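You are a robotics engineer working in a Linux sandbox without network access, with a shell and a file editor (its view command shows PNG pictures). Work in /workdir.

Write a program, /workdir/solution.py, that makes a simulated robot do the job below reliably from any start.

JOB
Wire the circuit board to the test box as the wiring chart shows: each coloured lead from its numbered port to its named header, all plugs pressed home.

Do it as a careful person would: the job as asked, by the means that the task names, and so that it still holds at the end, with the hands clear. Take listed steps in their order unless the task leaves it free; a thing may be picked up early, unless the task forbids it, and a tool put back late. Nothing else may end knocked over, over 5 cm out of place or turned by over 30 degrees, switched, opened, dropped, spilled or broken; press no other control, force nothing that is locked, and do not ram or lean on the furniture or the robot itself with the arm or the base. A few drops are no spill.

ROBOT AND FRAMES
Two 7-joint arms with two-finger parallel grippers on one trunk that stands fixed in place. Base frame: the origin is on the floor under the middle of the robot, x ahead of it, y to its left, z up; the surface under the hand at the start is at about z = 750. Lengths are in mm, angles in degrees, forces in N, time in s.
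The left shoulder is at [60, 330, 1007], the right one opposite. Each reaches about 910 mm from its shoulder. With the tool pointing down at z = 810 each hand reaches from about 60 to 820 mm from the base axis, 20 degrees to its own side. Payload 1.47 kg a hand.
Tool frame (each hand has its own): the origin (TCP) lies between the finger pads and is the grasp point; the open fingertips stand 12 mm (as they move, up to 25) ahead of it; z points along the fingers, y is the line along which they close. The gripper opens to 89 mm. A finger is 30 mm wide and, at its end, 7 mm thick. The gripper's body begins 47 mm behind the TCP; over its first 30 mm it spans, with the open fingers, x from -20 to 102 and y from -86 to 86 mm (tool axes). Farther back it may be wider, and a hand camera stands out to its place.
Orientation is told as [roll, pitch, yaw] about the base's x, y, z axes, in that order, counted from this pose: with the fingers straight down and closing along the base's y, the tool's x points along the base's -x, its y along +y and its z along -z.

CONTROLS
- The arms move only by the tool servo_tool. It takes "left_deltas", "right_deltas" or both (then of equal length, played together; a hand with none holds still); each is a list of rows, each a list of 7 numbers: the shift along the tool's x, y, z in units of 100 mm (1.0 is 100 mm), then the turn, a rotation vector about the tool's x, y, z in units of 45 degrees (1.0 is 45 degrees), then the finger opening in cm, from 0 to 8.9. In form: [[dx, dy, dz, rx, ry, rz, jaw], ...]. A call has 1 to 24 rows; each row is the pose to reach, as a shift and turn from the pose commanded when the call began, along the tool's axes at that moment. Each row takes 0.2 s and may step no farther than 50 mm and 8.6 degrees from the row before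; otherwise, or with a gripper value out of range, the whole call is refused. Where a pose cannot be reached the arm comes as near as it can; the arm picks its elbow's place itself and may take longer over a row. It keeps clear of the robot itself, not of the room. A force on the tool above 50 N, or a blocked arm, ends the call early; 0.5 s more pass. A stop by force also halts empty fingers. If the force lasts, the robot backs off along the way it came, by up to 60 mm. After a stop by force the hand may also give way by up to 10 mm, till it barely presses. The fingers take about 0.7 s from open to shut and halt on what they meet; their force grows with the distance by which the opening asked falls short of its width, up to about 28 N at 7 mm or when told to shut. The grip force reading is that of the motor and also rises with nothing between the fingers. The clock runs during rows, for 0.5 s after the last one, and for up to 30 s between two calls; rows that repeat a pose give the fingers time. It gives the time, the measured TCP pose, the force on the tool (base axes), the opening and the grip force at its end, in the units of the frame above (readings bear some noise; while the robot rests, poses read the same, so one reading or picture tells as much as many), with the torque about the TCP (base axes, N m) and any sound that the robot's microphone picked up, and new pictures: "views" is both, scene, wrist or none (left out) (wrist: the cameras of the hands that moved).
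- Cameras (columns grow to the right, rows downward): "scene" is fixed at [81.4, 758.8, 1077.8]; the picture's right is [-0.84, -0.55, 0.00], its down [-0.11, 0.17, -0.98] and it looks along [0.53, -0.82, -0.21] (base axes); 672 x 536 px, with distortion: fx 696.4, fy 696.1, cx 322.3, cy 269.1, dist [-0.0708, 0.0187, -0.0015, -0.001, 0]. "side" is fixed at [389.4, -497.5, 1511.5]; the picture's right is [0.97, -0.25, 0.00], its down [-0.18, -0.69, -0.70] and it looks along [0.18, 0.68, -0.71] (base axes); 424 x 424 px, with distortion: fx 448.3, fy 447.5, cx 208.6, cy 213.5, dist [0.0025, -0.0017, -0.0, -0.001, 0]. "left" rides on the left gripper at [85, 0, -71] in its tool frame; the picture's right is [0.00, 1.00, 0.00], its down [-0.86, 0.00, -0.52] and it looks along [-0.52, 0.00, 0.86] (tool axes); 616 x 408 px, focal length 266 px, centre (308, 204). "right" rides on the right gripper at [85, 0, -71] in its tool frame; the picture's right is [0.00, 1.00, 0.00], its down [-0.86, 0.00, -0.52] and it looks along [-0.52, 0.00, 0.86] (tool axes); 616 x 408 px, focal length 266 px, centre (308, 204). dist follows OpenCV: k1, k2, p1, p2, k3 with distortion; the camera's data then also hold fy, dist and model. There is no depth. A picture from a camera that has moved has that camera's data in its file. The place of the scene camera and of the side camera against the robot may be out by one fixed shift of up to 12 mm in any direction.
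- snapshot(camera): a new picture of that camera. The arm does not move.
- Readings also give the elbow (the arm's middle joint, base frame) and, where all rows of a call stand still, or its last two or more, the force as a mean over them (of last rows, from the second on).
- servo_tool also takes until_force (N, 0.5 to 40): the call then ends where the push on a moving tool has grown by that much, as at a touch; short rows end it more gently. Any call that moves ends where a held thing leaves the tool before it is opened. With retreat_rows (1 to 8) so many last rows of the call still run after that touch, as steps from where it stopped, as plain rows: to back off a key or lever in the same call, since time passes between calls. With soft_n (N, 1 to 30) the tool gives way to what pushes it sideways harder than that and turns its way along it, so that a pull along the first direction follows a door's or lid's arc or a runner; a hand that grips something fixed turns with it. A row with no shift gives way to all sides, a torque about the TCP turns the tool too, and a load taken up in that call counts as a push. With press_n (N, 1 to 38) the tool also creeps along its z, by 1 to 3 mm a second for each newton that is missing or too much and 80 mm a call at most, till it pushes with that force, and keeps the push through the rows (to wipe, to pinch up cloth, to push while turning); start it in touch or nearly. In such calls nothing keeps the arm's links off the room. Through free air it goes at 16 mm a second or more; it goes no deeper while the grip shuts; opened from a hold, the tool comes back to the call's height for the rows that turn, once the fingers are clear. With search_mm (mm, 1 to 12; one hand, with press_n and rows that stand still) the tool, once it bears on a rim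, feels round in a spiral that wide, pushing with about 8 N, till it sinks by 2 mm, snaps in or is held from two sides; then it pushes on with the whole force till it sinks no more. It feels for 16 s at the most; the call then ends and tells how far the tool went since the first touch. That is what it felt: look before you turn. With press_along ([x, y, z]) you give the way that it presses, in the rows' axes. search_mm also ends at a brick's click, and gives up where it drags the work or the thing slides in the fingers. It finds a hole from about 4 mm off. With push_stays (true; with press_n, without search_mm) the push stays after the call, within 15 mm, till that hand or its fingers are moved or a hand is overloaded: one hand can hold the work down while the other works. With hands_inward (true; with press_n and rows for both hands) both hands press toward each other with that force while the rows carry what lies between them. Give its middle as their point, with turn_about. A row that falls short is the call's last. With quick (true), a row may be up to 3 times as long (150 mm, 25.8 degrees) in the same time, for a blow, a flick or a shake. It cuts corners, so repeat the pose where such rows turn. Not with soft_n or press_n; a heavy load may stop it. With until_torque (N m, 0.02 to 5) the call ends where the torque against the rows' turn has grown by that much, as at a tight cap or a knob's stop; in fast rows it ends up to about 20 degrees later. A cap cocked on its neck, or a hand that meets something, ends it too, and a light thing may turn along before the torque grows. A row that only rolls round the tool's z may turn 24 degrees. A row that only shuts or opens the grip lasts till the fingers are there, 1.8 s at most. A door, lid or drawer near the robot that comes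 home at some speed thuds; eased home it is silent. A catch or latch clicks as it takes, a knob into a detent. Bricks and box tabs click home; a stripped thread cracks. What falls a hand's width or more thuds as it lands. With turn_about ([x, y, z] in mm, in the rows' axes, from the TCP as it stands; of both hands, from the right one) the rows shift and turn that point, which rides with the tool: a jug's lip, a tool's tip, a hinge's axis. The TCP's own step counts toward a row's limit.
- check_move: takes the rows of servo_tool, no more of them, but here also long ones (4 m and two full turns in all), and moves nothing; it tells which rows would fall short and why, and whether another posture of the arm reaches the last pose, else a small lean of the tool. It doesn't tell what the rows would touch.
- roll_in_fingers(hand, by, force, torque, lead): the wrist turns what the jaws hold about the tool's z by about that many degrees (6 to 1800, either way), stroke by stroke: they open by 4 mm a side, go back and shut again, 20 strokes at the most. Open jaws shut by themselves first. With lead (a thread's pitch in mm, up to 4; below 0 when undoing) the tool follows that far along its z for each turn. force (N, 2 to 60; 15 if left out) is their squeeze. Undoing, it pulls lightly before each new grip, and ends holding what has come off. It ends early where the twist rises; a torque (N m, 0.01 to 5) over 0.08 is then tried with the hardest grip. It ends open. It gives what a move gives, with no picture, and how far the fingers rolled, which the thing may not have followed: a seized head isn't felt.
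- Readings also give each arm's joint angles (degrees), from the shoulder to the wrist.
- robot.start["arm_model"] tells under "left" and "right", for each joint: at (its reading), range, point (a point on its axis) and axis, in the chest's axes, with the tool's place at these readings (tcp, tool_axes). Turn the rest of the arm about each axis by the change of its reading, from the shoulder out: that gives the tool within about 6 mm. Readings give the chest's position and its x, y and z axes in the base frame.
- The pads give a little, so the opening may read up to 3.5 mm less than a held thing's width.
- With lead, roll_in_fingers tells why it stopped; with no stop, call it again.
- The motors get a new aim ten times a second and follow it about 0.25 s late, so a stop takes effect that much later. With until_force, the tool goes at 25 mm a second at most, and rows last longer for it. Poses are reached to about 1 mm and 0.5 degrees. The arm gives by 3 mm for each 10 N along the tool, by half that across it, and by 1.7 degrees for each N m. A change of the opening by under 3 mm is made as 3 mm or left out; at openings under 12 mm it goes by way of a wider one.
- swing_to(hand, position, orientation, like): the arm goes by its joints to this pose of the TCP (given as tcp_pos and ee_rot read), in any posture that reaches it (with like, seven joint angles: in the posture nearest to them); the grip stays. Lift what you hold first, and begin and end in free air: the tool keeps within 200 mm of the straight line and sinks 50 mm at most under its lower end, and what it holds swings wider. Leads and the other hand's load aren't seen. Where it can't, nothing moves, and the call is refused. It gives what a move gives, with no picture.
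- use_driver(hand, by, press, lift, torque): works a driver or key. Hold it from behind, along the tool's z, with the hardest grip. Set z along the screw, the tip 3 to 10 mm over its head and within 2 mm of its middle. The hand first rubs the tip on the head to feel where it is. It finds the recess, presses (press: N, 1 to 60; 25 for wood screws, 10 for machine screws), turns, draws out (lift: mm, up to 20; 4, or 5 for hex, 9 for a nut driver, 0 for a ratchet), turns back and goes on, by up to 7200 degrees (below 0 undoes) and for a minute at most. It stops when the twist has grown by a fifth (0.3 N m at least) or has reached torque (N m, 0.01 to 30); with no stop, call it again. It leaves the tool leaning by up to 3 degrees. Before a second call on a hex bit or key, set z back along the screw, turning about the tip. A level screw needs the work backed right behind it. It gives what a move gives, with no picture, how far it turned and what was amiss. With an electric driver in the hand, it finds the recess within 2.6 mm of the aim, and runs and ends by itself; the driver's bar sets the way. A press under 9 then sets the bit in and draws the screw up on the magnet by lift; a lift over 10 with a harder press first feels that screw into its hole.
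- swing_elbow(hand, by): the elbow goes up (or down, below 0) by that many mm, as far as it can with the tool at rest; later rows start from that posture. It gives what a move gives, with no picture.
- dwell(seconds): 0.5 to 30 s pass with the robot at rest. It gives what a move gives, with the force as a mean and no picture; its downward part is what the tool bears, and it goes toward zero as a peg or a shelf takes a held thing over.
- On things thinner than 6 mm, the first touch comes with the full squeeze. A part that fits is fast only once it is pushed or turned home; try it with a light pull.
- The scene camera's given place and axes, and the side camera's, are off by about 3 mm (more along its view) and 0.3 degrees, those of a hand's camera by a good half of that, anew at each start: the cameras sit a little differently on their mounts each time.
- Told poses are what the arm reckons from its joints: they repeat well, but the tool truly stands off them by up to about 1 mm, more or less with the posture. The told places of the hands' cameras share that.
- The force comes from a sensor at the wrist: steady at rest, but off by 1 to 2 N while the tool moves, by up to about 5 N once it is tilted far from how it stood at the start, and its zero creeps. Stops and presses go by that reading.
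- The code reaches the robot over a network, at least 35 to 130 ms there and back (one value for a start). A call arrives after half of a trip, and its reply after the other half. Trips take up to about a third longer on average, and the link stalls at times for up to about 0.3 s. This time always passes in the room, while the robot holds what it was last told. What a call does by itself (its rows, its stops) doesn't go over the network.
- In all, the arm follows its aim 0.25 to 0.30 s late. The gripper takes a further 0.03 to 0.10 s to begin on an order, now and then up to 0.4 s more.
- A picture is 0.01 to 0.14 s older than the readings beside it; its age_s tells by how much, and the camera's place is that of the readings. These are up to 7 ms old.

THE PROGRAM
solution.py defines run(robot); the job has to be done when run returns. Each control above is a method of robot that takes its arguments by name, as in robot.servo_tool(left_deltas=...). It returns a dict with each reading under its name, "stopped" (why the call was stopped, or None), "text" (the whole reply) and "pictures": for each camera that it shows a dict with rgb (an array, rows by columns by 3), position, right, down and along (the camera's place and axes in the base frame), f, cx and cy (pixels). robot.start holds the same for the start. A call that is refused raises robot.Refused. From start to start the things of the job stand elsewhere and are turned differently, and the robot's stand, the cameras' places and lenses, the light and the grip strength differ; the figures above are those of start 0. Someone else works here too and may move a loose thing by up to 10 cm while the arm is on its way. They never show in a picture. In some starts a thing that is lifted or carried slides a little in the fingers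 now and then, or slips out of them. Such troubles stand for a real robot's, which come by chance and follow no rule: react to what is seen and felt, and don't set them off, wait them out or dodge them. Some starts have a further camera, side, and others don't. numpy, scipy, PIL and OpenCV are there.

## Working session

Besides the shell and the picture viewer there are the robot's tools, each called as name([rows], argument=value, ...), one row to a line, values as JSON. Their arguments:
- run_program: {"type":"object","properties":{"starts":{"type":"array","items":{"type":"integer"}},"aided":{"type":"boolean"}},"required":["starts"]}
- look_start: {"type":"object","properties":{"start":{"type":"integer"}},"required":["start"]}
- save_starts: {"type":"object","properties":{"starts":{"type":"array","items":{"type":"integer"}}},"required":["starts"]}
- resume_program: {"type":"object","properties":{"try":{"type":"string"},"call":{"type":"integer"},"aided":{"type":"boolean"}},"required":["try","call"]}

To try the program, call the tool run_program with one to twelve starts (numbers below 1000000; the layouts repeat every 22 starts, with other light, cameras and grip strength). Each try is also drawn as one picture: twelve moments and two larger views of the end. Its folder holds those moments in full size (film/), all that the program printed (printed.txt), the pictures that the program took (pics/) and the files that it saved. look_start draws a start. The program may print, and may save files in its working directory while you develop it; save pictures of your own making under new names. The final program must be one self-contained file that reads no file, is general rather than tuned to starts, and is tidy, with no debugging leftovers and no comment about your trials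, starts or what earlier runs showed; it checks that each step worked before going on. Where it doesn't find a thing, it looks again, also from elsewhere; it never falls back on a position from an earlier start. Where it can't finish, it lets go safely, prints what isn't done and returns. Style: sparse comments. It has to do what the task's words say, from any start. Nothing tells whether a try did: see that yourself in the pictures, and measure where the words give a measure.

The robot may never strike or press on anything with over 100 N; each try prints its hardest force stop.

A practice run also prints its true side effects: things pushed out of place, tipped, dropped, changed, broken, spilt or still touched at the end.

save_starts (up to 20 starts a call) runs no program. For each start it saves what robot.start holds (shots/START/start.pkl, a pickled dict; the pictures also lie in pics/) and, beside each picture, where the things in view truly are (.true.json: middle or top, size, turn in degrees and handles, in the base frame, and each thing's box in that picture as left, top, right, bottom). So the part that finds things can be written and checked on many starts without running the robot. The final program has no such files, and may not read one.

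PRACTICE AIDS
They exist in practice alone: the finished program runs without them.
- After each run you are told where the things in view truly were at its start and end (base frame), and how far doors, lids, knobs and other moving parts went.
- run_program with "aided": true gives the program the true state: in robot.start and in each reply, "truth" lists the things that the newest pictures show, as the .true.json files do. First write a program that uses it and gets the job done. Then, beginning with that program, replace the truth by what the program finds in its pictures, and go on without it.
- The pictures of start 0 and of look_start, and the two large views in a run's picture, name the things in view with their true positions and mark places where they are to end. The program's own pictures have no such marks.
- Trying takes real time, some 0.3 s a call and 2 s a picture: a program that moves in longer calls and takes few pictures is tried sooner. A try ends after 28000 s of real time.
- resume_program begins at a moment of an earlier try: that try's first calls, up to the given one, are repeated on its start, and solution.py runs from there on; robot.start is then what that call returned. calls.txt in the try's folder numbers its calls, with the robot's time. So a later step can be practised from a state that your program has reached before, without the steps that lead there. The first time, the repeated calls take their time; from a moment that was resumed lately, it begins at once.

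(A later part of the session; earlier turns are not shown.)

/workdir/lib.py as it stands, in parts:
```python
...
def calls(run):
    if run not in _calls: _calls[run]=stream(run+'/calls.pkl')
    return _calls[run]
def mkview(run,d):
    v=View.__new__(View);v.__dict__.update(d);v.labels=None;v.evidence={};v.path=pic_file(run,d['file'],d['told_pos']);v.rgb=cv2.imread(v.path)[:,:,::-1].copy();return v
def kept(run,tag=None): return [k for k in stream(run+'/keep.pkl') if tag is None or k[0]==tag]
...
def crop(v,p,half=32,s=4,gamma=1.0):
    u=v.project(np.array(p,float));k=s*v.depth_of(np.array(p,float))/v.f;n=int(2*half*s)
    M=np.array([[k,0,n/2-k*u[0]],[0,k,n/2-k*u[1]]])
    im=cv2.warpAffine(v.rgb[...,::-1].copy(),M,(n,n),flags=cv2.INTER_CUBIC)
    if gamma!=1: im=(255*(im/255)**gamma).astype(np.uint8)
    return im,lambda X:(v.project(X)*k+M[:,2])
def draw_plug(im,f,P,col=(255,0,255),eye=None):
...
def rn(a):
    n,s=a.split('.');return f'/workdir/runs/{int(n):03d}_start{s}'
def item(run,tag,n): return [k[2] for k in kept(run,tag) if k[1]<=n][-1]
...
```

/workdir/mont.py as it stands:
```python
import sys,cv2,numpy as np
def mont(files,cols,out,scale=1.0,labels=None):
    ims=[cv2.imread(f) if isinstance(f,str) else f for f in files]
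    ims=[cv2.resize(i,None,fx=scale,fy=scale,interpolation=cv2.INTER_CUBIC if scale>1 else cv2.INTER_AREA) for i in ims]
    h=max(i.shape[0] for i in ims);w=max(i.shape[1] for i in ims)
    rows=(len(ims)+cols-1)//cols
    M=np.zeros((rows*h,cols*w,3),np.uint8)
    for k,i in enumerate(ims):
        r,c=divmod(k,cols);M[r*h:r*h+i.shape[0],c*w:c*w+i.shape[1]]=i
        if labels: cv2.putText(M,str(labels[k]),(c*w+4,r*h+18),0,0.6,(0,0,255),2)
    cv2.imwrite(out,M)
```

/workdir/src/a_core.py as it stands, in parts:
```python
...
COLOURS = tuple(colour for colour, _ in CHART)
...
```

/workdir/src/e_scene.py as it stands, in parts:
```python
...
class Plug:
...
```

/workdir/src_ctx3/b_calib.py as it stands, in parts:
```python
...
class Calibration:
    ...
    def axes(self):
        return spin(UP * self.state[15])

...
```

```bash
cd /workdir; python lg.py 11.23 11.24 11.30 -a -w190 -p3 | cut -c1-200 | head -150
```

```text
== 011_start23
1 go None l [0.2 -0.1 -0.4] [8. -34. 31. 142. -10. 38. 45.] r [-0.4 -0.4 -0.3] [18. -53. -10. 158. -22. 39. 23.]
2 go None l [-1.1 -0.6 -0.4] [9. 46. 25. 54. -12. 77. 28.] r [0.3 0.6 -0.1] [21. 34. -19. 72. 19. 73. 0.]
3 go None l [0.2 0.4 -0.7] [5. 13. 27. 112. -11. 37. 40.] r [-0.7 -0.5 -0.7] [34. 0. -20. 126. 9. 34. 9.]
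4 go None l [0.1 -0.5 0.8] [3. -14. 21. 145. 38. 20. -2.] r [0.8 -0.5 0.4] [32. -23. -32. 149. 19. 26. -12.]
5 go None l [-0.1 0.1 0.2] [-16. -37. 75. 158. 24. 5. 46.] r [0.6 -0.3 -0.1] [8. -40. -21. 130. -13. 88. -7.]
6 go None l [0.3 -0.1 -0.2] [-54. -55. 108. 101. 12. 47. 58.] r [-0.1 -0.8 0.5] [8. -40. -20. 130. -13. 88. -7.]
6 shares [0.7 0.7 0.8 0.8 0.8 0.7 0.8 0.7]
6 survey [2, 2, 2, 2, 2, 2] 0 []
6 STEP 0 9.5 l TUG red [-7.5 113.5 14.9] fit0.8 at [-44.7 95.4 16.5] tilt0 [3.6 5. 5.7 6.7 7. 7.2 7.8 7.8]
7 go None l [-0. 0.3 0.4] [-106. -31. 134. 104. 27. 57. -40.] r [0.3 0.6 -0.5] [8. -40. -20. 130. -13. 88. -7.]
9 down STOP the force on the tool changed by [-0.8 0.7 5.7] [-0.1 0.4 1.6]
10 cord 0.0 [0.2 -0. 0.2]
10 SETBACK the fingers missed the cord
12 let go None [0.2 -0.1 0.]
13 go None l [-0.2 0.2 0.6] [-121. -27. 126. 100. 53. 57. -14.] r [-0.6 -0.1 -0.6] [18. 17. -24. 103. 38. 56. -22.]
14 go None l [0.6 -0.7 -0.3] [-71. -21. 102. 125. 23. 28. 20.] r [0.5 1. 0.4] [30. -7. -15. 140. -8. 22. 23.]
15 go None l [0.2 0.1 1.1] [1. -29. 50. 162. 49. 3. 13.] r [-0.3 -0.1 0.] [17. -43. -26. 130. -17. 89. -2.]
16 go None l [-0.4 -0.2 -1.1] [-73. -66. 110. 66. 21. 72. 50.] r [0.1 -0.3 -0.6] [18. -42. -26. 130. -17. 90. -2.]
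16 shares [0.6 0.6 0.7 0.7 0.8 0.7]
16 survey [2, 2, 2, 2, 2, 2] 0 []
16 STEP 1 3.6 l white [22.9 59.1 35.] direct w12 o25 a131 r-49 f8 ang10 tilt5 [3.6 4.1 4.5 7.3 7.4 7.4 7.6 7.7]
17 go None l [-0.5 0.4 0.8] [-111. -44. 131. 85. 38. 63. -44.] r [-0.2 -0.1 0.6] [18. -42. -26. 130. -17. 90. -3.]
17 near 0.67 fit 0.51 0.78 [-0.1 -0.2 0.2] [-3.8 -0.3 0.9]
19 down None [-1.2 -0.4 -0.7] [-0. -0.3 0.1]
20 shut 1.9 [12.] [119.3] [-0.2 -0.3 0.5] None
20 SETBACK the fingers missed the plug
22 let go None [-0. -0.4 0.2]
23 go None l [0.4 -0.9 0.1] [-135. -54. 126. 51. 48. 86. 7.] r [1.1 -2.1 -1.1] [23. 34. -22. 72. 20. 73. -0.]
24 go None l [0.3 0.4 -0.1] [-87. -30. 108. 109. 42. 46. 5.] r [0.3 0.7 -0.] [40. 1. -26. 125. 9. 35. 9.]
25 go None l [0.2 0.2 -0.5] [-34. -23. 57. 142. 60. 31. -17.] r [-0.7 -0.3 -0.3] [37. -25. -37. 149. 14. 25. -7.]
26 go None l [0.2 0.1 0.4] [-22. -52. 85. 153. 68. 16. 13.] r [-0.2 0.7 0.1] [14. -42. -24. 130. -16. 89. -4.]
27 go None l [-0.6 0.2 -1.8] [-55. -54. 109. 101. 10. 46. 60.] r [-0.2 0.3 -0.7] [14. -42. -24. 130. -16. 89. -4.]
27 shares [0.7 0.7 0.7 0.7 0.8 0.7 0.8 0.7]
27 survey [2, 2, 2, 1, 2, 2] 0 []
27 STEP 2 4.4 r red [-77.9 245.6 7.] pass w24 o37 a87 r12 f-23 ang80 tilt4 [4.4 6.3 6.4 7.8 7.9 8. 8.2 8.6]
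28 go None r [-2.4 0.9 2.2] [50. 42. -1. 76. 5. 60. -70.] l [0.2 0.5 -2.4] [-11. -37. -8. 131. -5. 86. -17.]
28 near 0.56 fit 0.8 0.89 [0.1 -0.2 0.1] [0.2 0.1 0.1]
30 down None [-0. -0.4 -0.6] [0.5 0.4 0.1]
31 shut 23.9 [24.] [90.6] [0.3 0.3 0.2] None
32 carry None [-0.3 0.8 -0.1] [0.3 0.5 -0.1] 23.9 [49. 46. 0. 76. 4. 57. -69.]
32 way pass {'direct': inf, 'pass': 3.1, 'pass twice': inf, 'shift': 11.0}
32 handover 4.74 [0. 100. 150.] [-0. -0.5 -0.9] entry [30. 0. -3.] area [112.8] [20.] [24.]
34 carry None [0.3 -0.3 0.5] [0.4 0.7 -0.7] 23.9 [34. 23. -17. 110. 73. 56. 61.]
35 go None l [-0.7 -0.2 0.7] [21. 14. -8. 111. 63. 60. -112.] r [-0.4 0.4 -0.8] [34. 23. -17. 110. 73. 56. 61.]
35 held [0.6 0.7] -0.1 fit 0.82 541.6 [-0.8 0.2 1.2] [-0.2 2.6 -0.3]
37 in None [-0. 0.9 -0.2] [132.]
39 took 23.9 [24.] [0.8 -0.6 0.9] None
41 let go None [0.4 0.7 -0.3]
42 go None r [-0.3 0.9 0.5] [21. -44. -28. 130. -19. 90. -0.]
42 way direct {'direct': 1.4, 'pass': inf, 'pass twice': inf, 'shift': 11.0}
42 seat left port 2 tool [[0.94, 0.0, 0.34], [0.34, 0.0, -0.94]]
43 carry None [-0.2 -0.1 -0.3] [-0.1 -0.6 -0.3] 23.9 [51. 55. -35. 66. 23. 49. 21.]
44 go None r [0.2 0.1 1.3] [34. 34. -40. 104. 94. 71. -34.] l [-0. -0.1 0.3] [51. 55. -35. 66. 23. 49. 21.]
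44 held [0.6 0.5] -0.1 fit 0.86 359.11 [-0.2 0. 0.9] [0.1 -3. -0.1]
44 area [120.7] angle [23.] cost 0.66
51 probe (0, 0) [0.1 -0.3] 7.7 6.8@3/0 5.7@8/4 4.2@11/1 -0.9@12/1SNAP -0.9 [0.2 -0.8 0.1] 23.9
55 let go None [-0.1 -0.9 -0.1]
56 go None l [0.2 -1.2 0.7] [42. 20. -32. 101. 41. 50. -8.] r [-0. -0.5 0.5] [45. 26. -58. 102. 53. 66. -30.]
57 go None l [0.6 0.6 -0.3] [74. 6. -41. 125. -12. 26. 44.] r [0.6 1.1 0.2] [67. -12. -52. 139. -23. 24. 34.]
58 go None l [-0.3 -0.7 0.6] [60. -25. -30. 158. -75. 17. 104.] r [-0.7 0.9 0.3] [42. -54. -38. 128. -30. 98. 14.]
59 go None l [-1.3 -0.2 -0.1] [78. 45. -10. 66. -34. 75. 76.] r [-0.7 -0.3 0.2] [42. -53. -38. 128. -30. 98. 13.]
59 shares [0.6 0.6 0.7 0.6 0.8 0.8]
59 seated? port 2 [0.2 0.5 -0.3] 1.76 0.91 380.52
59 survey [2, 2, 2, 2, 2, 2] 1 []
59 STEP 3 7.3 r yellow [66.7 -76.9 34.5] direct w12 o25 a101 r-40 f7 ang30 tilt31 [7.3 8.5 9. 9.1 9.2 9.5 9.6 9.6]
60 go None r [-0.8 1.4 1.6] [50. 27. -21. 103. -27. 52. 105.] l [1.2 0.1 2.] [52. -59. -40. 127. -35. 103. 20.]
60 near 0.84 fit 0.75 0.93 [-0. -0.1 -0.] [-0.1 0.3 -0.1]
62 down None [0.8 -0.3 -0.8] [0.1 0.2 0.8]
63 shut 12.4 [12.] [118.2] [0.2 0.1 0.5] None
64 carry None [-0.3 0. 0.3] [0.1 0.2 0.3] 12.4 [47. 30. -21. 105. -28. 46. 105.]
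64 way direct {'direct': 3.8, 'pass': inf, 'pass twice': inf, 'shift': 11.0}
64 seat right port 5 tool [[0.0, 0.87, 0.5], [0.0, 0.5, -0.87]]
65 carry None [0.8 0.8 0.5] [0.1 0.4 -0.1] 12.4 [-14. 52. 31. 68. 6. 61. -87.]
66 go None l [1.3 0.9 -0.2] [146. -66. -110. 103. -18. 11. 35.] r [-0.2 -0.9 -0.3] [-14. 52. 31. 68. 6. 61. -87.]
66 held [0.7 0.5] 0.4 fit 0.88 418.49 [4.4 0.5 2.] [0.3 -5.2 0.6]
66 area [71.5] angle [35.2] cost 6.11
70 probe (0, 0) [0.1 0.4] 6.7 6.5@5/0 6.2@10/3 6.2 [0.2 0.4 -0.4] 12.4
81 probe (1.7, 0) [4.1 -0.9] 7.0 5.6@3/1 5.3@10/4 3.6@13/2 1.8@16/2 0.9@23/3 -0.5@28/2 -6.3@26/1 -6.3 [0.1 0.5 -0.3] 12.1
85 carry None [-1.7 0.3 -1.3] [-0.1 0.7 -0.7] 12.1 [-18. 53. 34. 70. 10. 60. -92.]
86 go None l [0.3 0.6 0.4] [146. -66. -110. 103. -18. 11. 35.] r [0.1 -0.2 -0.4] [-18. 53. 34. 70. 10. 60. -92.]
86 held [0.7 0.5] 0.1 fit 0.88 425.42 [6. 0.4 -6.3] [-0.5 6. -0.3]
86 area [97.5] angle [29.3] cost 4.66
90 probe (0, 0) [0.2 -0.6] 8.3 6.8@4/2 5.9@9/3 5.9 [0.1 0.6 -0.4] 12.1
96 probe (1.7, 0) [0.7 -0.5] 7.7 6.3@4/2 5.9@8/3 5.9 [0.2 0.8 -0.3] 12.1
102 probe (-1.7, 0) [-1.7 -0.] 7.5 7.3@6/2 7.3@8/0 7.3 [0. 0.5 -0.2] 12.1
160 carry None [0. -0.3 0.7] [0. 0.4 0.] 12.1 [-14. 52. 31. 69. 6. 60. -88.]
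161 go None l [0. 0.4 0.4] [146. -66. -110. 103. -18. 11. 35.] r [0. 0.2 0.] [-14. 52. 31. 69. 6. 60. -88.]
161 held [0.8 0.5] 0.1 fit 0.88 431.59 [0.5 -0.1 0.] [0.1 0.1 -0.2]
161 area [91.5] angle [29.2] cost 5.62
165 probe (0, 0) [-0. -0.2] 7.5 6.9@5/2 6.7@10/2 6.7 [-0.1 0.5 0.] 12.1
171 probe (1.7, 0) [1. -0.2] 7.0 7.0@5/1 5.9@7/1 5.9 [-0.4 0.3 -0.3] 12.1
178 probe (-1.7, 0) [-1.1 0.3] 7.6 7.4@5/1 7.3@10/3 7.3 [-0.4 0.5 -0.3] 12.1
236 go None l [0.1 -0.3 -0.1] [50. -59. -40. 128. -34. 102. 19.]
236 way direct {'direct': 5.6, 'pass': inf, 'pass twice': inf, 'shift': 11.0}
236 seat right port 5 tool [[-0.0, 0.87, 0.49], [-0.0, 0.49, -0.87]]
237 carry None [0.1 0.1 0.2] [-0.4 1. -0.3] 12.1 [-14. 52. 31. 69. 6. 61. -88.]
238 go None l [-2.3 -1.1 -0.7] [146. -65. -111. 104. -15. 10. 32.] r [-0.1 -0.3 0.2] [-14. 52. 31. 69. 6. 61. -88.]
238 held [0.8 0.5] 0.1 fit 0.88 432.37 [0. -0.1 -0.3] [0.1 0.3 -0.1]
238 area [93.4] angle [28.9] cost 4.91
242 probe (0, 0) [-0.1 -0.3] 7.6 7.2@5/1 7.1@10/2 7.1 [-0.3 0.8 -0.2] 12.1
248 probe (1.7, 0) [1. -0.4] 7.3 6.5@4/1 5.8@9/3 5.8 [-0.3 0.8 0.] 12.1
254 probe (-1.7, 0) [-1.4 -0.4] 7.5 7.6@6/3 7.5@10/2 7.5 [-0.4 0.8 -0.2] 12.1
284 carry None [-0.2 -0.2 0.2] [-0.1 0.9 0.1] 12.1 [-14. 52. 31. 70. 6. 60. -87.]
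285 go None l [-0.1 -0. -0.] [146. -65. -111. 103. -15. 10. 33.] r [0.4 -0.2 -0.2] [-14. 52. 31. 69. 6. 60. -87.]
285 held [0.8 0.5] 0.1 fit 0.88 427.23 [0.1 0.1 -0.1] [0. 0.1 0.1]
285 area [93.9] angle [28.9] cost 5.35
289 probe (0, 0) [-0.1 0.2] 7.5 7.3@5/1 7.1@11/3 7.1 [-0.1 0.6 -0.1] 12.1
298 probe (1.7, 0) [0.7 -0.2] 7.9 6.5@4/0 5.7@10/3 4.2@12/1 0.6@14/1SNAP 0.4 [-0.3 0.9 0.1] 12.1
302 let go None [-0.4 0.9 0.2]
303 go None l [-0.6 -0.4 -0.2] [49. -58. -39. 128. -33. 101. 18.] r [0.4 -0.3 -1.5] [-43. -38. 14. 130. 9. 87. -32.]
303 end 249 MB
== 011_start24
1 go None l [-0.7 0.3 0.2] [25. -41. 5. 151. -24. 39. 45.] r [-0.1 -0.1 -0.4] [22. -46. 2. 154. -21. 39. 37.]
2 go None l [-0.7 -0.2 -4.] [22. 44. -1. 54. 7. 76. 21.] r [0.5 0.7 -0.5] [18. 33. -14. 73. 16. 72. 2.]
3 go None l [0.3 0.1 2.1] [32. 11. -2. 112. -1. 36. 33.] r [-0.7 1. 0.8] [28. 0. -14. 126. 8. 35. 10.]
4 go None l [-0.2 0.2 -0.2] [31. -14. -7. 146. 23. 17. 9.] r [0.5 -1.2 0.] [27. -22. -28. 149. 23. 27. -14.]
5 go None l [-0.2 0.7 0.3] [-12. -33. 65. 160. -7. 3. 68.] r [0.1 0.5 -0.1] [4. -39. -18. 130. -11. 88. -9.]
6 go None l [-0.2 -0.4 -0.] [-59. -46. 117. 101. -3. 45. 69.] r [-0.6 -0.5 -0.4] [4. -39. -18. 130. -11. 88. -9.]
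6 shares [0.6 0.8 0.7 0.8 0.7 0.8 0.8 0.8]
6 survey [2, 2, 2, 2, 2, 2] 0 []
6 STEP 0 9.8 r TUG orange [85.9 -72. 15.6] fit0.9 at [89.1 -110.4 21.] tilt25 [1.6 2.4 3.7 3.7 3.8 4.7 4.8 5.6]
7 go None r [1. -1. -0.7] [16. 22. -12. 113. 41. 38. -20.] l [1.7 0.2 1.5] [-1. -37. -15. 130. -9. 87. -12.]
9 down None [-0.2 0.7 0.2] [0.2 -0.1 0.2]
10 cord 2.4 [-0.1 0.1 0.3]
11 carry None [-0.6 -0.5 -0.4] [0.1 -0.1 0.] 2.4 [18. 24. -12. 111. 43. 37. -20.]
11 lay down [21. 179.3 48.]
12 carry None [0.1 -0.2 1.2] [0. -0.1 0.3] 2.4 [51. 42. -19. 88. 40. 44. 111.]
13 carry None [-0.4 0. -0.5] [-0.4 0.2 0.8] 2.4 [50. 44. -18. 88. 41. 41. 110.]
15 let go None [-0.3 0.1 0.]
16 go None l [-0.1 0.3 -0.1] [-1. -38. -15. 130. -9. 87. -12.] r [0.7 0.4 -0.2] [19. 45. -15. 51. 13. 88. 7.]
17 go None l [-1.1 -1.2 0.1] [15. 17. -1. 103. 29. 46. -1.] r [0.2 -0.6 -0.1] [8. 16. -13. 104. 35. 55. -20.]
18 go None l [0. 0.1 0.6] [37. 4. -4. 125. -18. 27. 49.] r [-0.1 0.8 -0.] [19. -7. -4. 140. -4. 22. 20.]
19 go None l [-0.1 0.3 0.5] [25. -24. 6. 162. -48. 4. 83.] r [-0.9 -0.1 -0.6] [8. -40. -21. 130. -13. 88. -7.]
20 go None l [0.1 -0.3 0.4] [56. 48. 29. 64. -60. 87. 84.] r [0. -0.3 0.4] [8. -40. -20. 130. -13. 88. -7.]
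20 shares [0.7 0.6 0.7 0.7 0.8 0.8 0.8]
20 survey [2, 2, 2, 2, 2, 2] 0 []
20 STEP 1 2.2 r white [-27.2 48.3 34.7] direct w16 o29 a130 r-49 f9 ang10 tilt8 [2.2 6. 6.1 6.1 6.3 6.6 6.7 6.8]
21 go None r [-1.4 0.4 -1.7] [41. 19. -15. 110. 16. 50. -83.] l [-0. 1. -1.3] [13. -41. -24. 130. -15. 89. -5.]
21 near 0.88 fit 0.72 0.85 [-0.1 -0.1 0.] [0.6 -1.6 -0.4]
23 down None [0. 1.4 -1.7] [0. -0.1 0.5]
24 shut 0.0 [16.] [150.] [0.1 -0.2 0.6] None
24 SETBACK the fingers missed the plug
26 let go None [0.1 0. 0.2]
27 go None l [0.1 -1.2 2.6] [26. 44. -9. 54. 13. 77. 18.] r [1.1 0.4 -1.5] [29. 36. -31. 72. 26. 75. -3.]
28 go None l [-0.7 -0.4 0.7] [42. 12. -12. 112. 2. 37. 31.] r [-0.4 0.1 0.4] [52. 0. -38. 125. 9. 35. 9.]
29 go None l [0.8 -0.3 -0.8] [43. -14. -20. 146. 15. 16. 14.] r [-0.4 0. -0.8] [46. -29. -47. 150. 1. 24. 2.]
30 go None l [-0.7 0.2 -0.5] [-11. -31. 61. 158. -24. 4. 81.] r [-0.2 -0.3 0.6] [22. -44. -29. 129. -20. 91. 1.]
31 go None l [0.1 -0.4 0.6] [-63. -42. 122. 101. -11. 46. 73.] r [0.7 0.5 -0.1] [23. -44. -29. 129. -20. 91. 0.]
31 shares [0.6 0.8 0.7 0.8 0.7 0.8 0.8 0.8]Exception ignored on flushing sys.stdout:
BrokenPipeError: [Errno 32] Broken pipe
```

```bash
cd /workdir; export OMP_NUM_THREADS=1 OPENBLAS_NUM_THREADS=1; cat > t20.py <<'E'
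from lib import *
out=[];lab=[]
for a,n,n2 in (('11.24',21,31),('11.23',17,27),('11.30',None,None)):
    run=rn(a)
    if n is None:
        n=[k[1] for k in kept(run,'near')][0]; n2=[k[1] for k in kept(run,'scene') if k[1]>n][0]
    d=item(run,'near',n);P=Plug(**d['plug']);v=mkview(run,d['views'][0])
    im,f=crop(v,P.pos,60,2.5,0.8);out.append(draw_plug(im,f,P,eye=v.pos));lab.append(f'{a} near {n}')
    s=item(run,'scene',n2);V=[mkview(run,x) for x in s['views']]
    print(a,COLOURS[P.colour],P.pos,P.axes[:,2],[(p['pos'],p['axes'][:,2]) for p in s['plugs'] if p['colour']==P.colour])
    for v in V[2:5]:
        im,f=crop(v,P.pos,60,2.5,0.8);out.append(draw_plug(im,f,P,eye=v.pos));lab.append('after')
    for k,name,kw,r in calls(run):
        if n<=k<=n+4: print(k,name,r['t'],r['stopped'],[l for l in r['text'].splitlines() if l.startswith('heard')], r['left_gripper_width'],r['right_gripper_width'])
mont(out,4,'v/a.png',labels=lab)
E
python t20.py; ls runs/011_start24; cat runs/011_start24/printed.txt | head
```

```text
11.24 white [-27.19  48.32  34.67] [ 0.03 -0.02 -1.  ] [(array([187.59, 208.2 ,   6.11]), array([-0.9 ,  0.44, -0.01])), (array([-40.33,  58.95,  29.93]), array([ 0.41, -0.73, -0.55]))]
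21 servo_tool 94.3 None [] 31.6 29.2
22 servo_tool 95.5 None [] 31.6 29.2
23 servo_tool 97.8 None [] 31.6 29.2
24 servo_tool 99.2 None [] 31.6 0.0
25 servo_tool 100.7 None [] 31.6 19.9
11.23 white [22.88 59.11 34.99] [-0.04  0.07 -1.  ] [(array([100.84, -54.45,  13.95]), array([-0.2 , -0.98,  0.  ]))]
17 servo_tool 68.5 None [] 24.8 31.6
18 servo_tool 69.7 None [] 24.8 31.6
19 servo_tool 71.9 None [] 24.8 31.6
20 servo_tool 73.5 None [] 1.9 31.6
21 servo_tool 75.1 None [] 20.1 31.6
11.30 blue [50.65 85.77 34.54] [ 0.02  0.02 -1.  ] [(array([ 58.17, 103.49,  20.92]), array([-0.46,  0.73, -0.5 ])), (array([-69.91, -52.58,  29.54]), array([ 0.68, -0.53, -0.51]))]
19 servo_tool 85.3 None [] 28.8 32.3
20 servo_tool 86.5 None [] 28.8 32.3
21 servo_tool 88.6 None [] 28.8 32.3
22 servo_tool 90.2 None [] 0.0 32.3
23 servo_tool 91.7 None [] 19.9 32.3
calls.pkl
calls.txt
film
film.png
keep.pkl
log.txt
pics
printed.txt
solution.py
Not done: blue plug in port 1, red plug in port 2, green plug in port 3, white plug in port 4, orange plug in port 6, blue plug in FAN, red plug in POWER, green plug in USB, white plug in SERIAL, yellow plug in CPU, orange plug in PANEL
```

View /workdir/v/a.png

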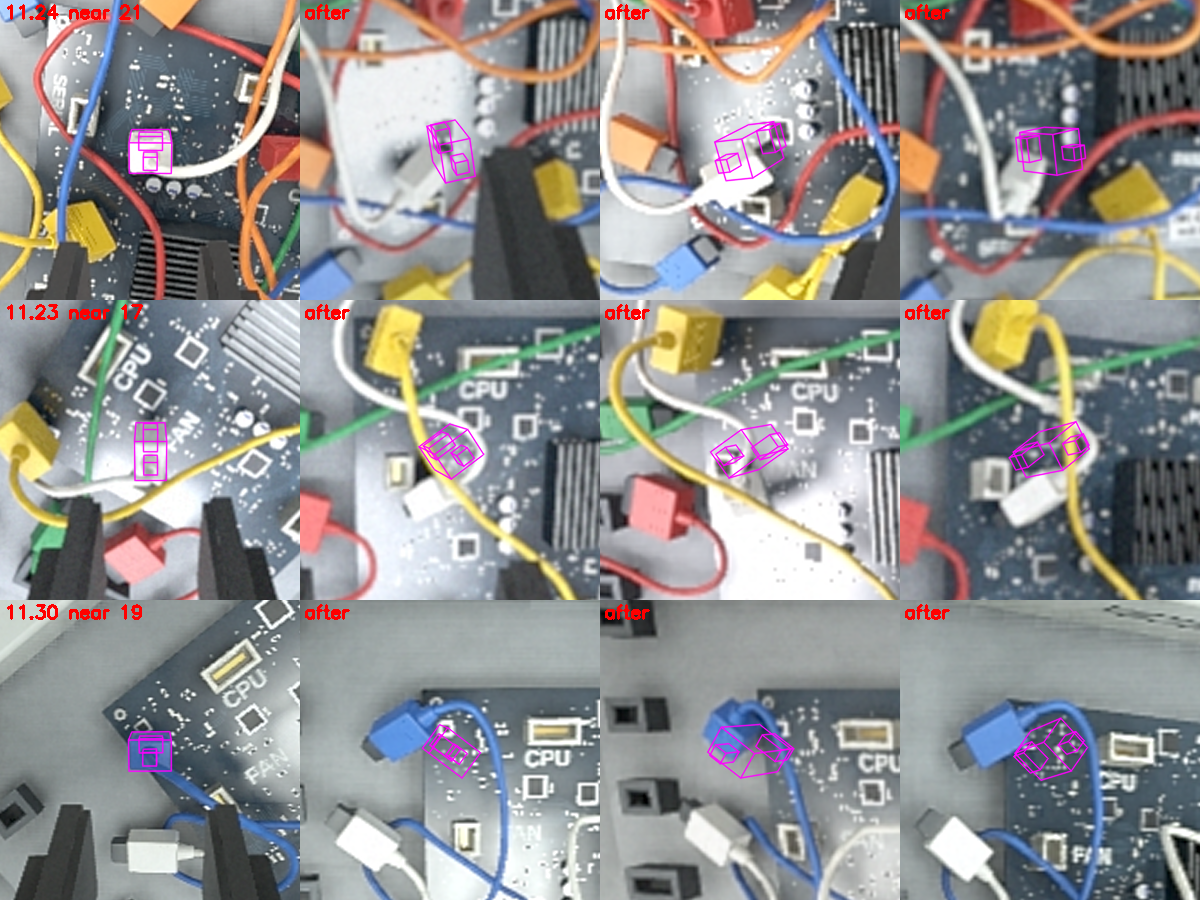

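```bash
cd /workdir; python lg.py 11 -g'^seat|probe \(0, 0\)|SNAP|area|sweep' -w135 | sed -E 's/\[[-0-9. ]+\] [0-9.]+$//' | head -150
```

```text
== 011_start23
32 handover 4.74 [0. 100. 150.] [-0. -0.5 -0.9] entry [30. 0. -3.] area [112.8] [20.] [24.]
42 seat left port 2 tool [[0.94, 0.0, 0.34], [0.34, 0.0, -0.94]]
44 area [120.7] angle [23.] cost 0.66
51 probe (0, 0) [0.1 -0.3] 7.7 6.8@3/0 5.7@8/4 4.2@11/1 -0.9@12/1SNAP -0.9 
59 seated? port 2 [0.2 0.5 -0.3] 1.76 0.91 380.52
64 seat right port 5 tool [[0.0, 0.87, 0.5], [0.0, 0.5, -0.87]]
66 area [71.5] angle [35.2] cost 6.11
70 probe (0, 0) [0.1 0.4] 6.7 6.5@5/0 6.2@10/3 6.2 
86 area [97.5] angle [29.3] cost 4.66
90 probe (0, 0) [0.2 -0.6] 8.3 6.8@4/2 5.9@9/3 5.9 
161 area [91.5] angle [29.2] cost 5.62
165 probe (0, 0) [-0. -0.2] 7.5 6.9@5/2 6.7@10/2 6.7 
236 seat right port 5 tool [[-0.0, 0.87, 0.49], [-0.0, 0.49, -0.87]]
238 area [93.4] angle [28.9] cost 4.91
242 probe (0, 0) [-0.1 -0.3] 7.6 7.2@5/1 7.1@10/2 7.1 
285 area [93.9] angle [28.9] cost 5.35
289 probe (0, 0) [-0.1 0.2] 7.5 7.3@5/1 7.1@11/3 7.1 
298 probe (1.7, 0) [0.7 -0.2] 7.9 6.5@4/0 5.7@10/3 4.2@12/1 0.6@14/1SNAP 0.4 
== 011_start24
36 seat right POWER tool [[0.0, -1.0, 0.0], [0.0, 0.0, -1.0]]
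38 area [110.] angle [6.] cost 3.13
47 probe (0, 0) [-3.5 -0.5] 4.4 4.2@6/2 3.7@10/2 1.3@11/2 1.2@20/4 1.1@28/5 1.0@29/1 -2.9@28/2 -2.9 
52 area [201.5] angle [13.3] cost 2.96
61 probe (0, 0) [-3.6 0.1] 7.3 5.5@3/1 5.3@11/2 3.7@14/2 2.4@18/2 2.3@26/3 2.2@29/2 -5.6@22/4 -5.6 
65 area [224.8] angle [13.8] cost 4.47
74 probe (0, 0) [-0.3 0.] 4.1 2.6@5/1 2.1@10/1 1.6@15/1 1.1@21/3 0.0@24/2 -0.1@31/4 -0.1@35/3 -0.1 
79 seat right POWER tool [[-0.0, -0.97, 0.24], [-0.0, -0.24, -0.97]]
81 area [216.8] angle [17.3] cost 4.6
90 probe (0, 0) [-0.1 -0.4] 3.4 0.2@2/1 -1.9@8/1 -2.2@15/1 -2.2@21/2 -2.2@26/3 -2.2@31/2 -2.2@33/2 -2.2 
95 area [227.8] angle [14.4] cost 4.5
104 probe (0, 0) [-1.8 -0.5] 2.6 -0.7@2/1 -1.2@9/0 -1.5@16/2 -1.5@22/3 -1.6@25/1 -2.4@29/3 -5.8@29/2 -5.8 
110 area [313.6] angle [12.3] cost 4.43
119 probe (0, 0) [-1.2 -0.1] 2.8 0.7@3/2 0.1@10/2 0.2@16/2 0.1@19/1 -0.4@26/3 -2.0@28/2 -2.1@34/2 -2.1 
123 seat right POWER tool [[0.0, -0.98, 0.21], [0.0, -0.21, -0.98]]
125 area [339.6] angle [13.9] cost inf
134 probe (0, 0) [-0.7 0.2] 4.7 2.3@2/2 0.3@7/1 -0.0@16/3 -0.0@22/4 -0.1@25/2 -0.1@31/2 -0.1@35/2 -0.1 
154 handover 3.53 [0. 0. 150.] [-0. 0.5 -0.9] entry [30. 0. -3.] area [112.8] [20.] [24.]
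163 seat right port 5 tool [[0.94, 0.0, 0.34], [0.34, 0.0, -0.94]]
165 area [127.] angle [18.3] cost 0.41
169 probe (0, 0) [0.1 0.5] 7.3 7.2@6/3 6.5@9/2 6.5 
190 probe (0, 1.5) [0.5 0.9] 8.0 6.6@4/1 5.6@8/2 4.6@12/1 -0.4@13/0SNAP -0.4 
== 011_start26
24 seat right port 6 tool [[0.98, 0.0, 0.17], [0.17, 0.0, -0.98]]
26 area [121.8] angle [7.3] cost 0.46
33 probe (0, 0) [-0.3 0.2] 6.2 5.5@4/1 5.1@8/1 3.1@12/2 -0.9@13/2SNAP -1.0 
42 seated? port 6 [0.7 -0.3 -0.7] 1.23 0.88 361.25
47 seat left port 2 tool [[0.94, 0.0, 0.34], [0.34, 0.0, -0.94]]
49 area [131.2] angle [21.8] cost 0.93
53 probe (0, 0) [0.2 0.5] 7.6 7.2@5/2 7.1@10/4 7.1 
97 area [127.7] angle [20.5] cost 0.87
101 probe (0, 0) [0.6 -0.1] 8.3 7.1@4/0 6.2@8/3 6.2 
174 area [132.2] angle [17.3] cost 0.73
178 probe (0, 0) [0.5 -0.1] 8.3 7.4@4/2 6.6@7/0 6.6 
221 probe (-3.4, 0) [-0.6 -0.4] 8.6 7.1@2/1 5.3@7/1 3.8@11/1 -0.6@13/2SNAP -0.6 
229 seated? port 2 [0.6 0.2 -0.] 2.14 0.89 292.72
229 seated? port 6 [0.6 0.1 -0.2] 0.95 0.87 329.82
235 handover 5.36 [-50. -50. 150.] [-0.2 -0.8 -0.6] entry [30. 0. -3.] area [112.8] [20.] [16.]
245 seat left port 3 tool [[0.94, 0.0, 0.34], [0.34, 0.0, -0.94]]
247 area [108.2] angle [23.3] cost 1.11
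251 probe (0, 0) [-0.4 -0.1] 7.6 7.2@4/1 6.8@8/2 6.8 
297 area [106.9] angle [23.] cost 1.16
301 probe (0, 0) [0.7 0.4] 9.2 7.3@3/1 6.6@8/3 6.6 
373 area [111.5] angle [25.7] cost 1.09
377 probe (0, 0) [0.3 0.4] 9.0 7.6@3/1 7.2@9/3 7.2 
== 011_start27
22 seat right port 2 tool [[0.94, 0.0, 0.34], [0.34, 0.0, -0.94]]
24 area [117.2] angle [18.9] cost 0.92
28 probe (0, 0) [0. 0.2] 7.6 7.5@4/1 7.4@10/4 7.4 
73 area [119.3] angle [19.8] cost 0.92
77 probe (0, 0) [0. 0.3] 7.7 7.5@5/2 7.4@8/1 7.4 
128 probe (1.7, 1.5) [0.1 0.7] 7.1 7.0@4/2 5.7@8/1 4.2@12/0 -0.4@12/1SNAP -0.4 
138 seated? port 2 [0.2 0.6 -1.3] 0.71 0.86 386.89
143 seat right port 5 tool [[0.98, 0.0, 0.17], [0.17, 0.0, -0.98]]
145 area [121.7] angle [5.4] cost 0.9
149 probe (0, 0) [-0.4 0.4] 6.6 6.6@5/2 6.5@10/3 6.5 
167 probe (-1.7, 0) [-2.1 1.] 6.6 5.9@4/1 4.7@9/2 3.7@14/2 3.1@19/3 -1.2@18/0SNAP -1.2 
176 seated? port 2 [0.3 0.4 -0.6] 2.07 0.87 319.91
176 seated? port 5 [1.2 -0.6 -0.1] 1.24 0.89 327.36
181 handover 3.48 [0. 250. 150.] [-0.5 -0.2 0.9] entry [30. 0. -3.] area [94.8] [160.] [12.]
191 handover 9.91 [100. 200. 200.] [0. -1. 0.] entry [30. 0. -3.] area [127.3] [10.] [12.]
204 seat left FAN tool [[-0.98, 0.0, -0.17], [0.17, 0.0, -0.98]]
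== 011_start29
30 seat left port 2 tool [[0.0, -1.0, 0.0], [0.0, 0.0, -1.0]]
32 area [81.] angle [0.4] cost 3.25
36 probe (0, 0) [-0.4 -0.1] 6.4 6.4@7/2 6.3@11/2 6.3 
45 probe (1.7, 0) [2. -1.5] 5.7 5.1@4/3 3.8@10/1 2.2@13/1 -1.8@15/1SNAP -2.0 
55 seated? port 2 [0.1 1. -0.8] 1.28 0.87 445.63
60 seat left port 5 tool [[0.0, -1.0, 0.0], [0.0, 0.0, -1.0]]
62 area [133.6] angle [5.4] cost 0.4
69 probe (0, 0) [-0.3 -1.5] 6.3 5.7@4/2 5.2@9/1 3.7@13/0 -0.5@15/1SNAP -0.6 
79 seated? port 2 [0.1 0.4 -0.3] 2.47 0.85 307.27
79 seated? port 5 [0.2 -0.5 -0.1] 1.47 0.92 359.91
== 011_start30
34 handover 5.93 [-50. 50. 150.] [-0. 0.7 -0.7] entry [30. 0. -3.] area [114.] [0.] [24.]
43 seat right POWER tool [[1.0, 0.0, 0.0], [0.0, 0.0, -1.0]]
45 area [78.4] angle [1.9] cost 5.64
52 probe (0, 0) [-0.5 -0.] 7.2 6.5@6/0 5.8@9/0 4.1@13/1 -0.1@12/1SNAP -0.2 
59 seated? POWER [-0.3 -0.2 0.1] 0.84 0.87 437.42
64 handover 2.21 [0. -200. 150.] [-0. 0.7 0.7] entry [30. 0. -3.] area [96.] [180.] [24.]
73 handover 8.19 [50. -150. 200.] [-0.3 1. 0.] entry [30. 0. -3.] area [228.] [0.] [12.]
82 seat right CPU tool [[0.0, 1.0, 0.0], [0.0, 0.0, -1.0]]
84 area [263.] angle [3.1] cost 2.51
88 probe (0, 0) [0.6 0.1] 7.5 6.6@5/1 6.2@10/2 6.2 
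98 probe (1.7, 0) [1.1 -0.3] 6.7 6.4@5/1 5.7@9/0 4.0@13/2 -0.2@13/3SNAP -0.2 
== 011_start32
26 handover 6.17 [-50. 0. 150.] [-0.1 0.5 -0.9] entry [30. 0. -3.] area [150.6] [10.] [12.]
36 seat right SERIAL tool [[0.0, 0.98, 0.17], [0.0, 0.17, -0.98]]
52 seat right port 4 tool [[0.77, 0.0, 0.64], [0.64, 0.0, -0.77]]
55 area [94.5] angle [39.4] cost 3.61
59 probe (0, 0) [0.8 -0.6] 8.1 7.0@4/1 6.9@8/1 6.9 
104 area [90.7] angle [38.1] cost 3.86
108 probe (0, 0) [0.6 -0.3] 8.3 7.5@4/3 7.2@9/2 7.2 
118 probe (1.7, 0) [0.8 1.2] 8.0 7.1@3/1 5.6@7/3 4.0@11/3 -0.9@12/2SNAP -0.9 
128 seated? port 4 [-0.2 -0.3 0.2] 3.17 0.82 140.85
133 handover 6.53 [150. -50. 150.] [-0.2 0.7 -0.7] entry [30. 0. -3.] area [111.3] [30.] [16.]
141 seat right port 6 tool [[0.87, 0.0, 0.5], [0.5, 0.0, -0.87]]
143 area [113.9] angle [30.4] cost 1.61
147 probe (0, 0) [0.1 0.4] 7.5 7.4@6/3 7.3@10/2 7.3 
169 probe (0, 1.5) [0.4 1.3] 8.1 6.4@3/1 5.6@8/1 3.8@12/1 -0.7@13/3SNAP -0.7 
== 011_start33
25 seat left port 3 tool [[0.98, 0.0, 0.17], [0.17, 0.0, -0.98]]
27 area [113.9] angle [8.4] cost 0.91
34 probe (0, 0) [-1. -0.6] 6.6 6.2@4/2 5.3@8/1 3.3@12/1 -1.4@13/1SNAP -1.3 
43 seated? port 3 [1. 0.3 -1.1] 4.77 0.85 324.7
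48 seat left port 5 tool [[0.94, 0.0, 0.34], [0.34, 0.0, -0.94]]
50 area [95.3] angle [11.9] cost 3.09
54 probe (0, 0) [-0.3 -0.3] 6.5 6.6@5/1 6.5@10/2 6.5 
79 area [109.1] angle [5.2] cost 4.94
79 sweep [1. -0.2 -0.]
92 probe (0, 0) [-5.9 -0.3] 2.9 0.7@3/1 0.7@9/1 0.7@14/3 0.3@19/2 -0.4@21/1 -2.8@24/5 -11.9@20/13 -11.9 
98 area [141.3] angle [8.5] cost 3.05
98 sweep [1. -0.2 -0.]
111 probe (0, 0) [1. -0.8] 2.7 -1.3@0/0 -8.4@1/0 -9.5@11/3 -9.5@18/4 -9.6@23/3 -9.7@28/3 -9.9@33/3 -9.9 
116 seat left CPU tool [[0.99, 0.0, 0.15], [0.15, 0.0, -0.99]]
118 area [226.7] angle [51.7] cost inf
127 probe (0, 0) [0.4 0.1] 5.9 5.0@4/1 4.0@10/1 2.9@13/1 2.2@22/2 2.2@25/0 2.2@31/1 2.1@34/0 2.1 
132 area [218.7] angle [54.8] cost inf
141 probe (0, 0) [0.3 0.1] 8.0 6.1@4/0 4.9@9/0 3.7@12/1 3.8@21/2 3.6@25/0 3.7@30/2 3.6@34/0 3.6 
146 area [217.8] angle [54.] cost inf
155 probe (0, 0) [-0.2 -0.1] 6.3 5.8@6/0 4.7@9/1 3.8@13/0 3.7@21/2 3.7@25/1 3.6@32/1 3.6@36/3 3.6 
167 seated? port 3 [0.7 0.2 -0.2] 2.09 0.81 248.01
172 seat left port 2 tool [[0.98, 0.0, 0.17], [0.17, 0.0, -0.98]]
174 area [171.9] angle [5.7] cost 1.05
178 probe (0, 0) [0.1 0.1] 8.8 7.4@3/0 6.1@8/1 6.1 
188 probe (1.7, 0) [1.5 -0.1] 7.0 6.5@5/1 5.8@10/3 4.9@12/0 3.7@19/3 -0.0@18/3SNAP -0.1 
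== 011_start34
23 handover 3.55 [50. 100. 150.] [0.1 -0.6 -0.8] entry [30. 0. -3.] area [112.8] [20.] [24.]
32 seat left port 2 tool [[0.94, 0.0, 0.34], [0.34, 0.0, -0.94]]
34 area [115.5] angle [17.8] cost 0.65
```

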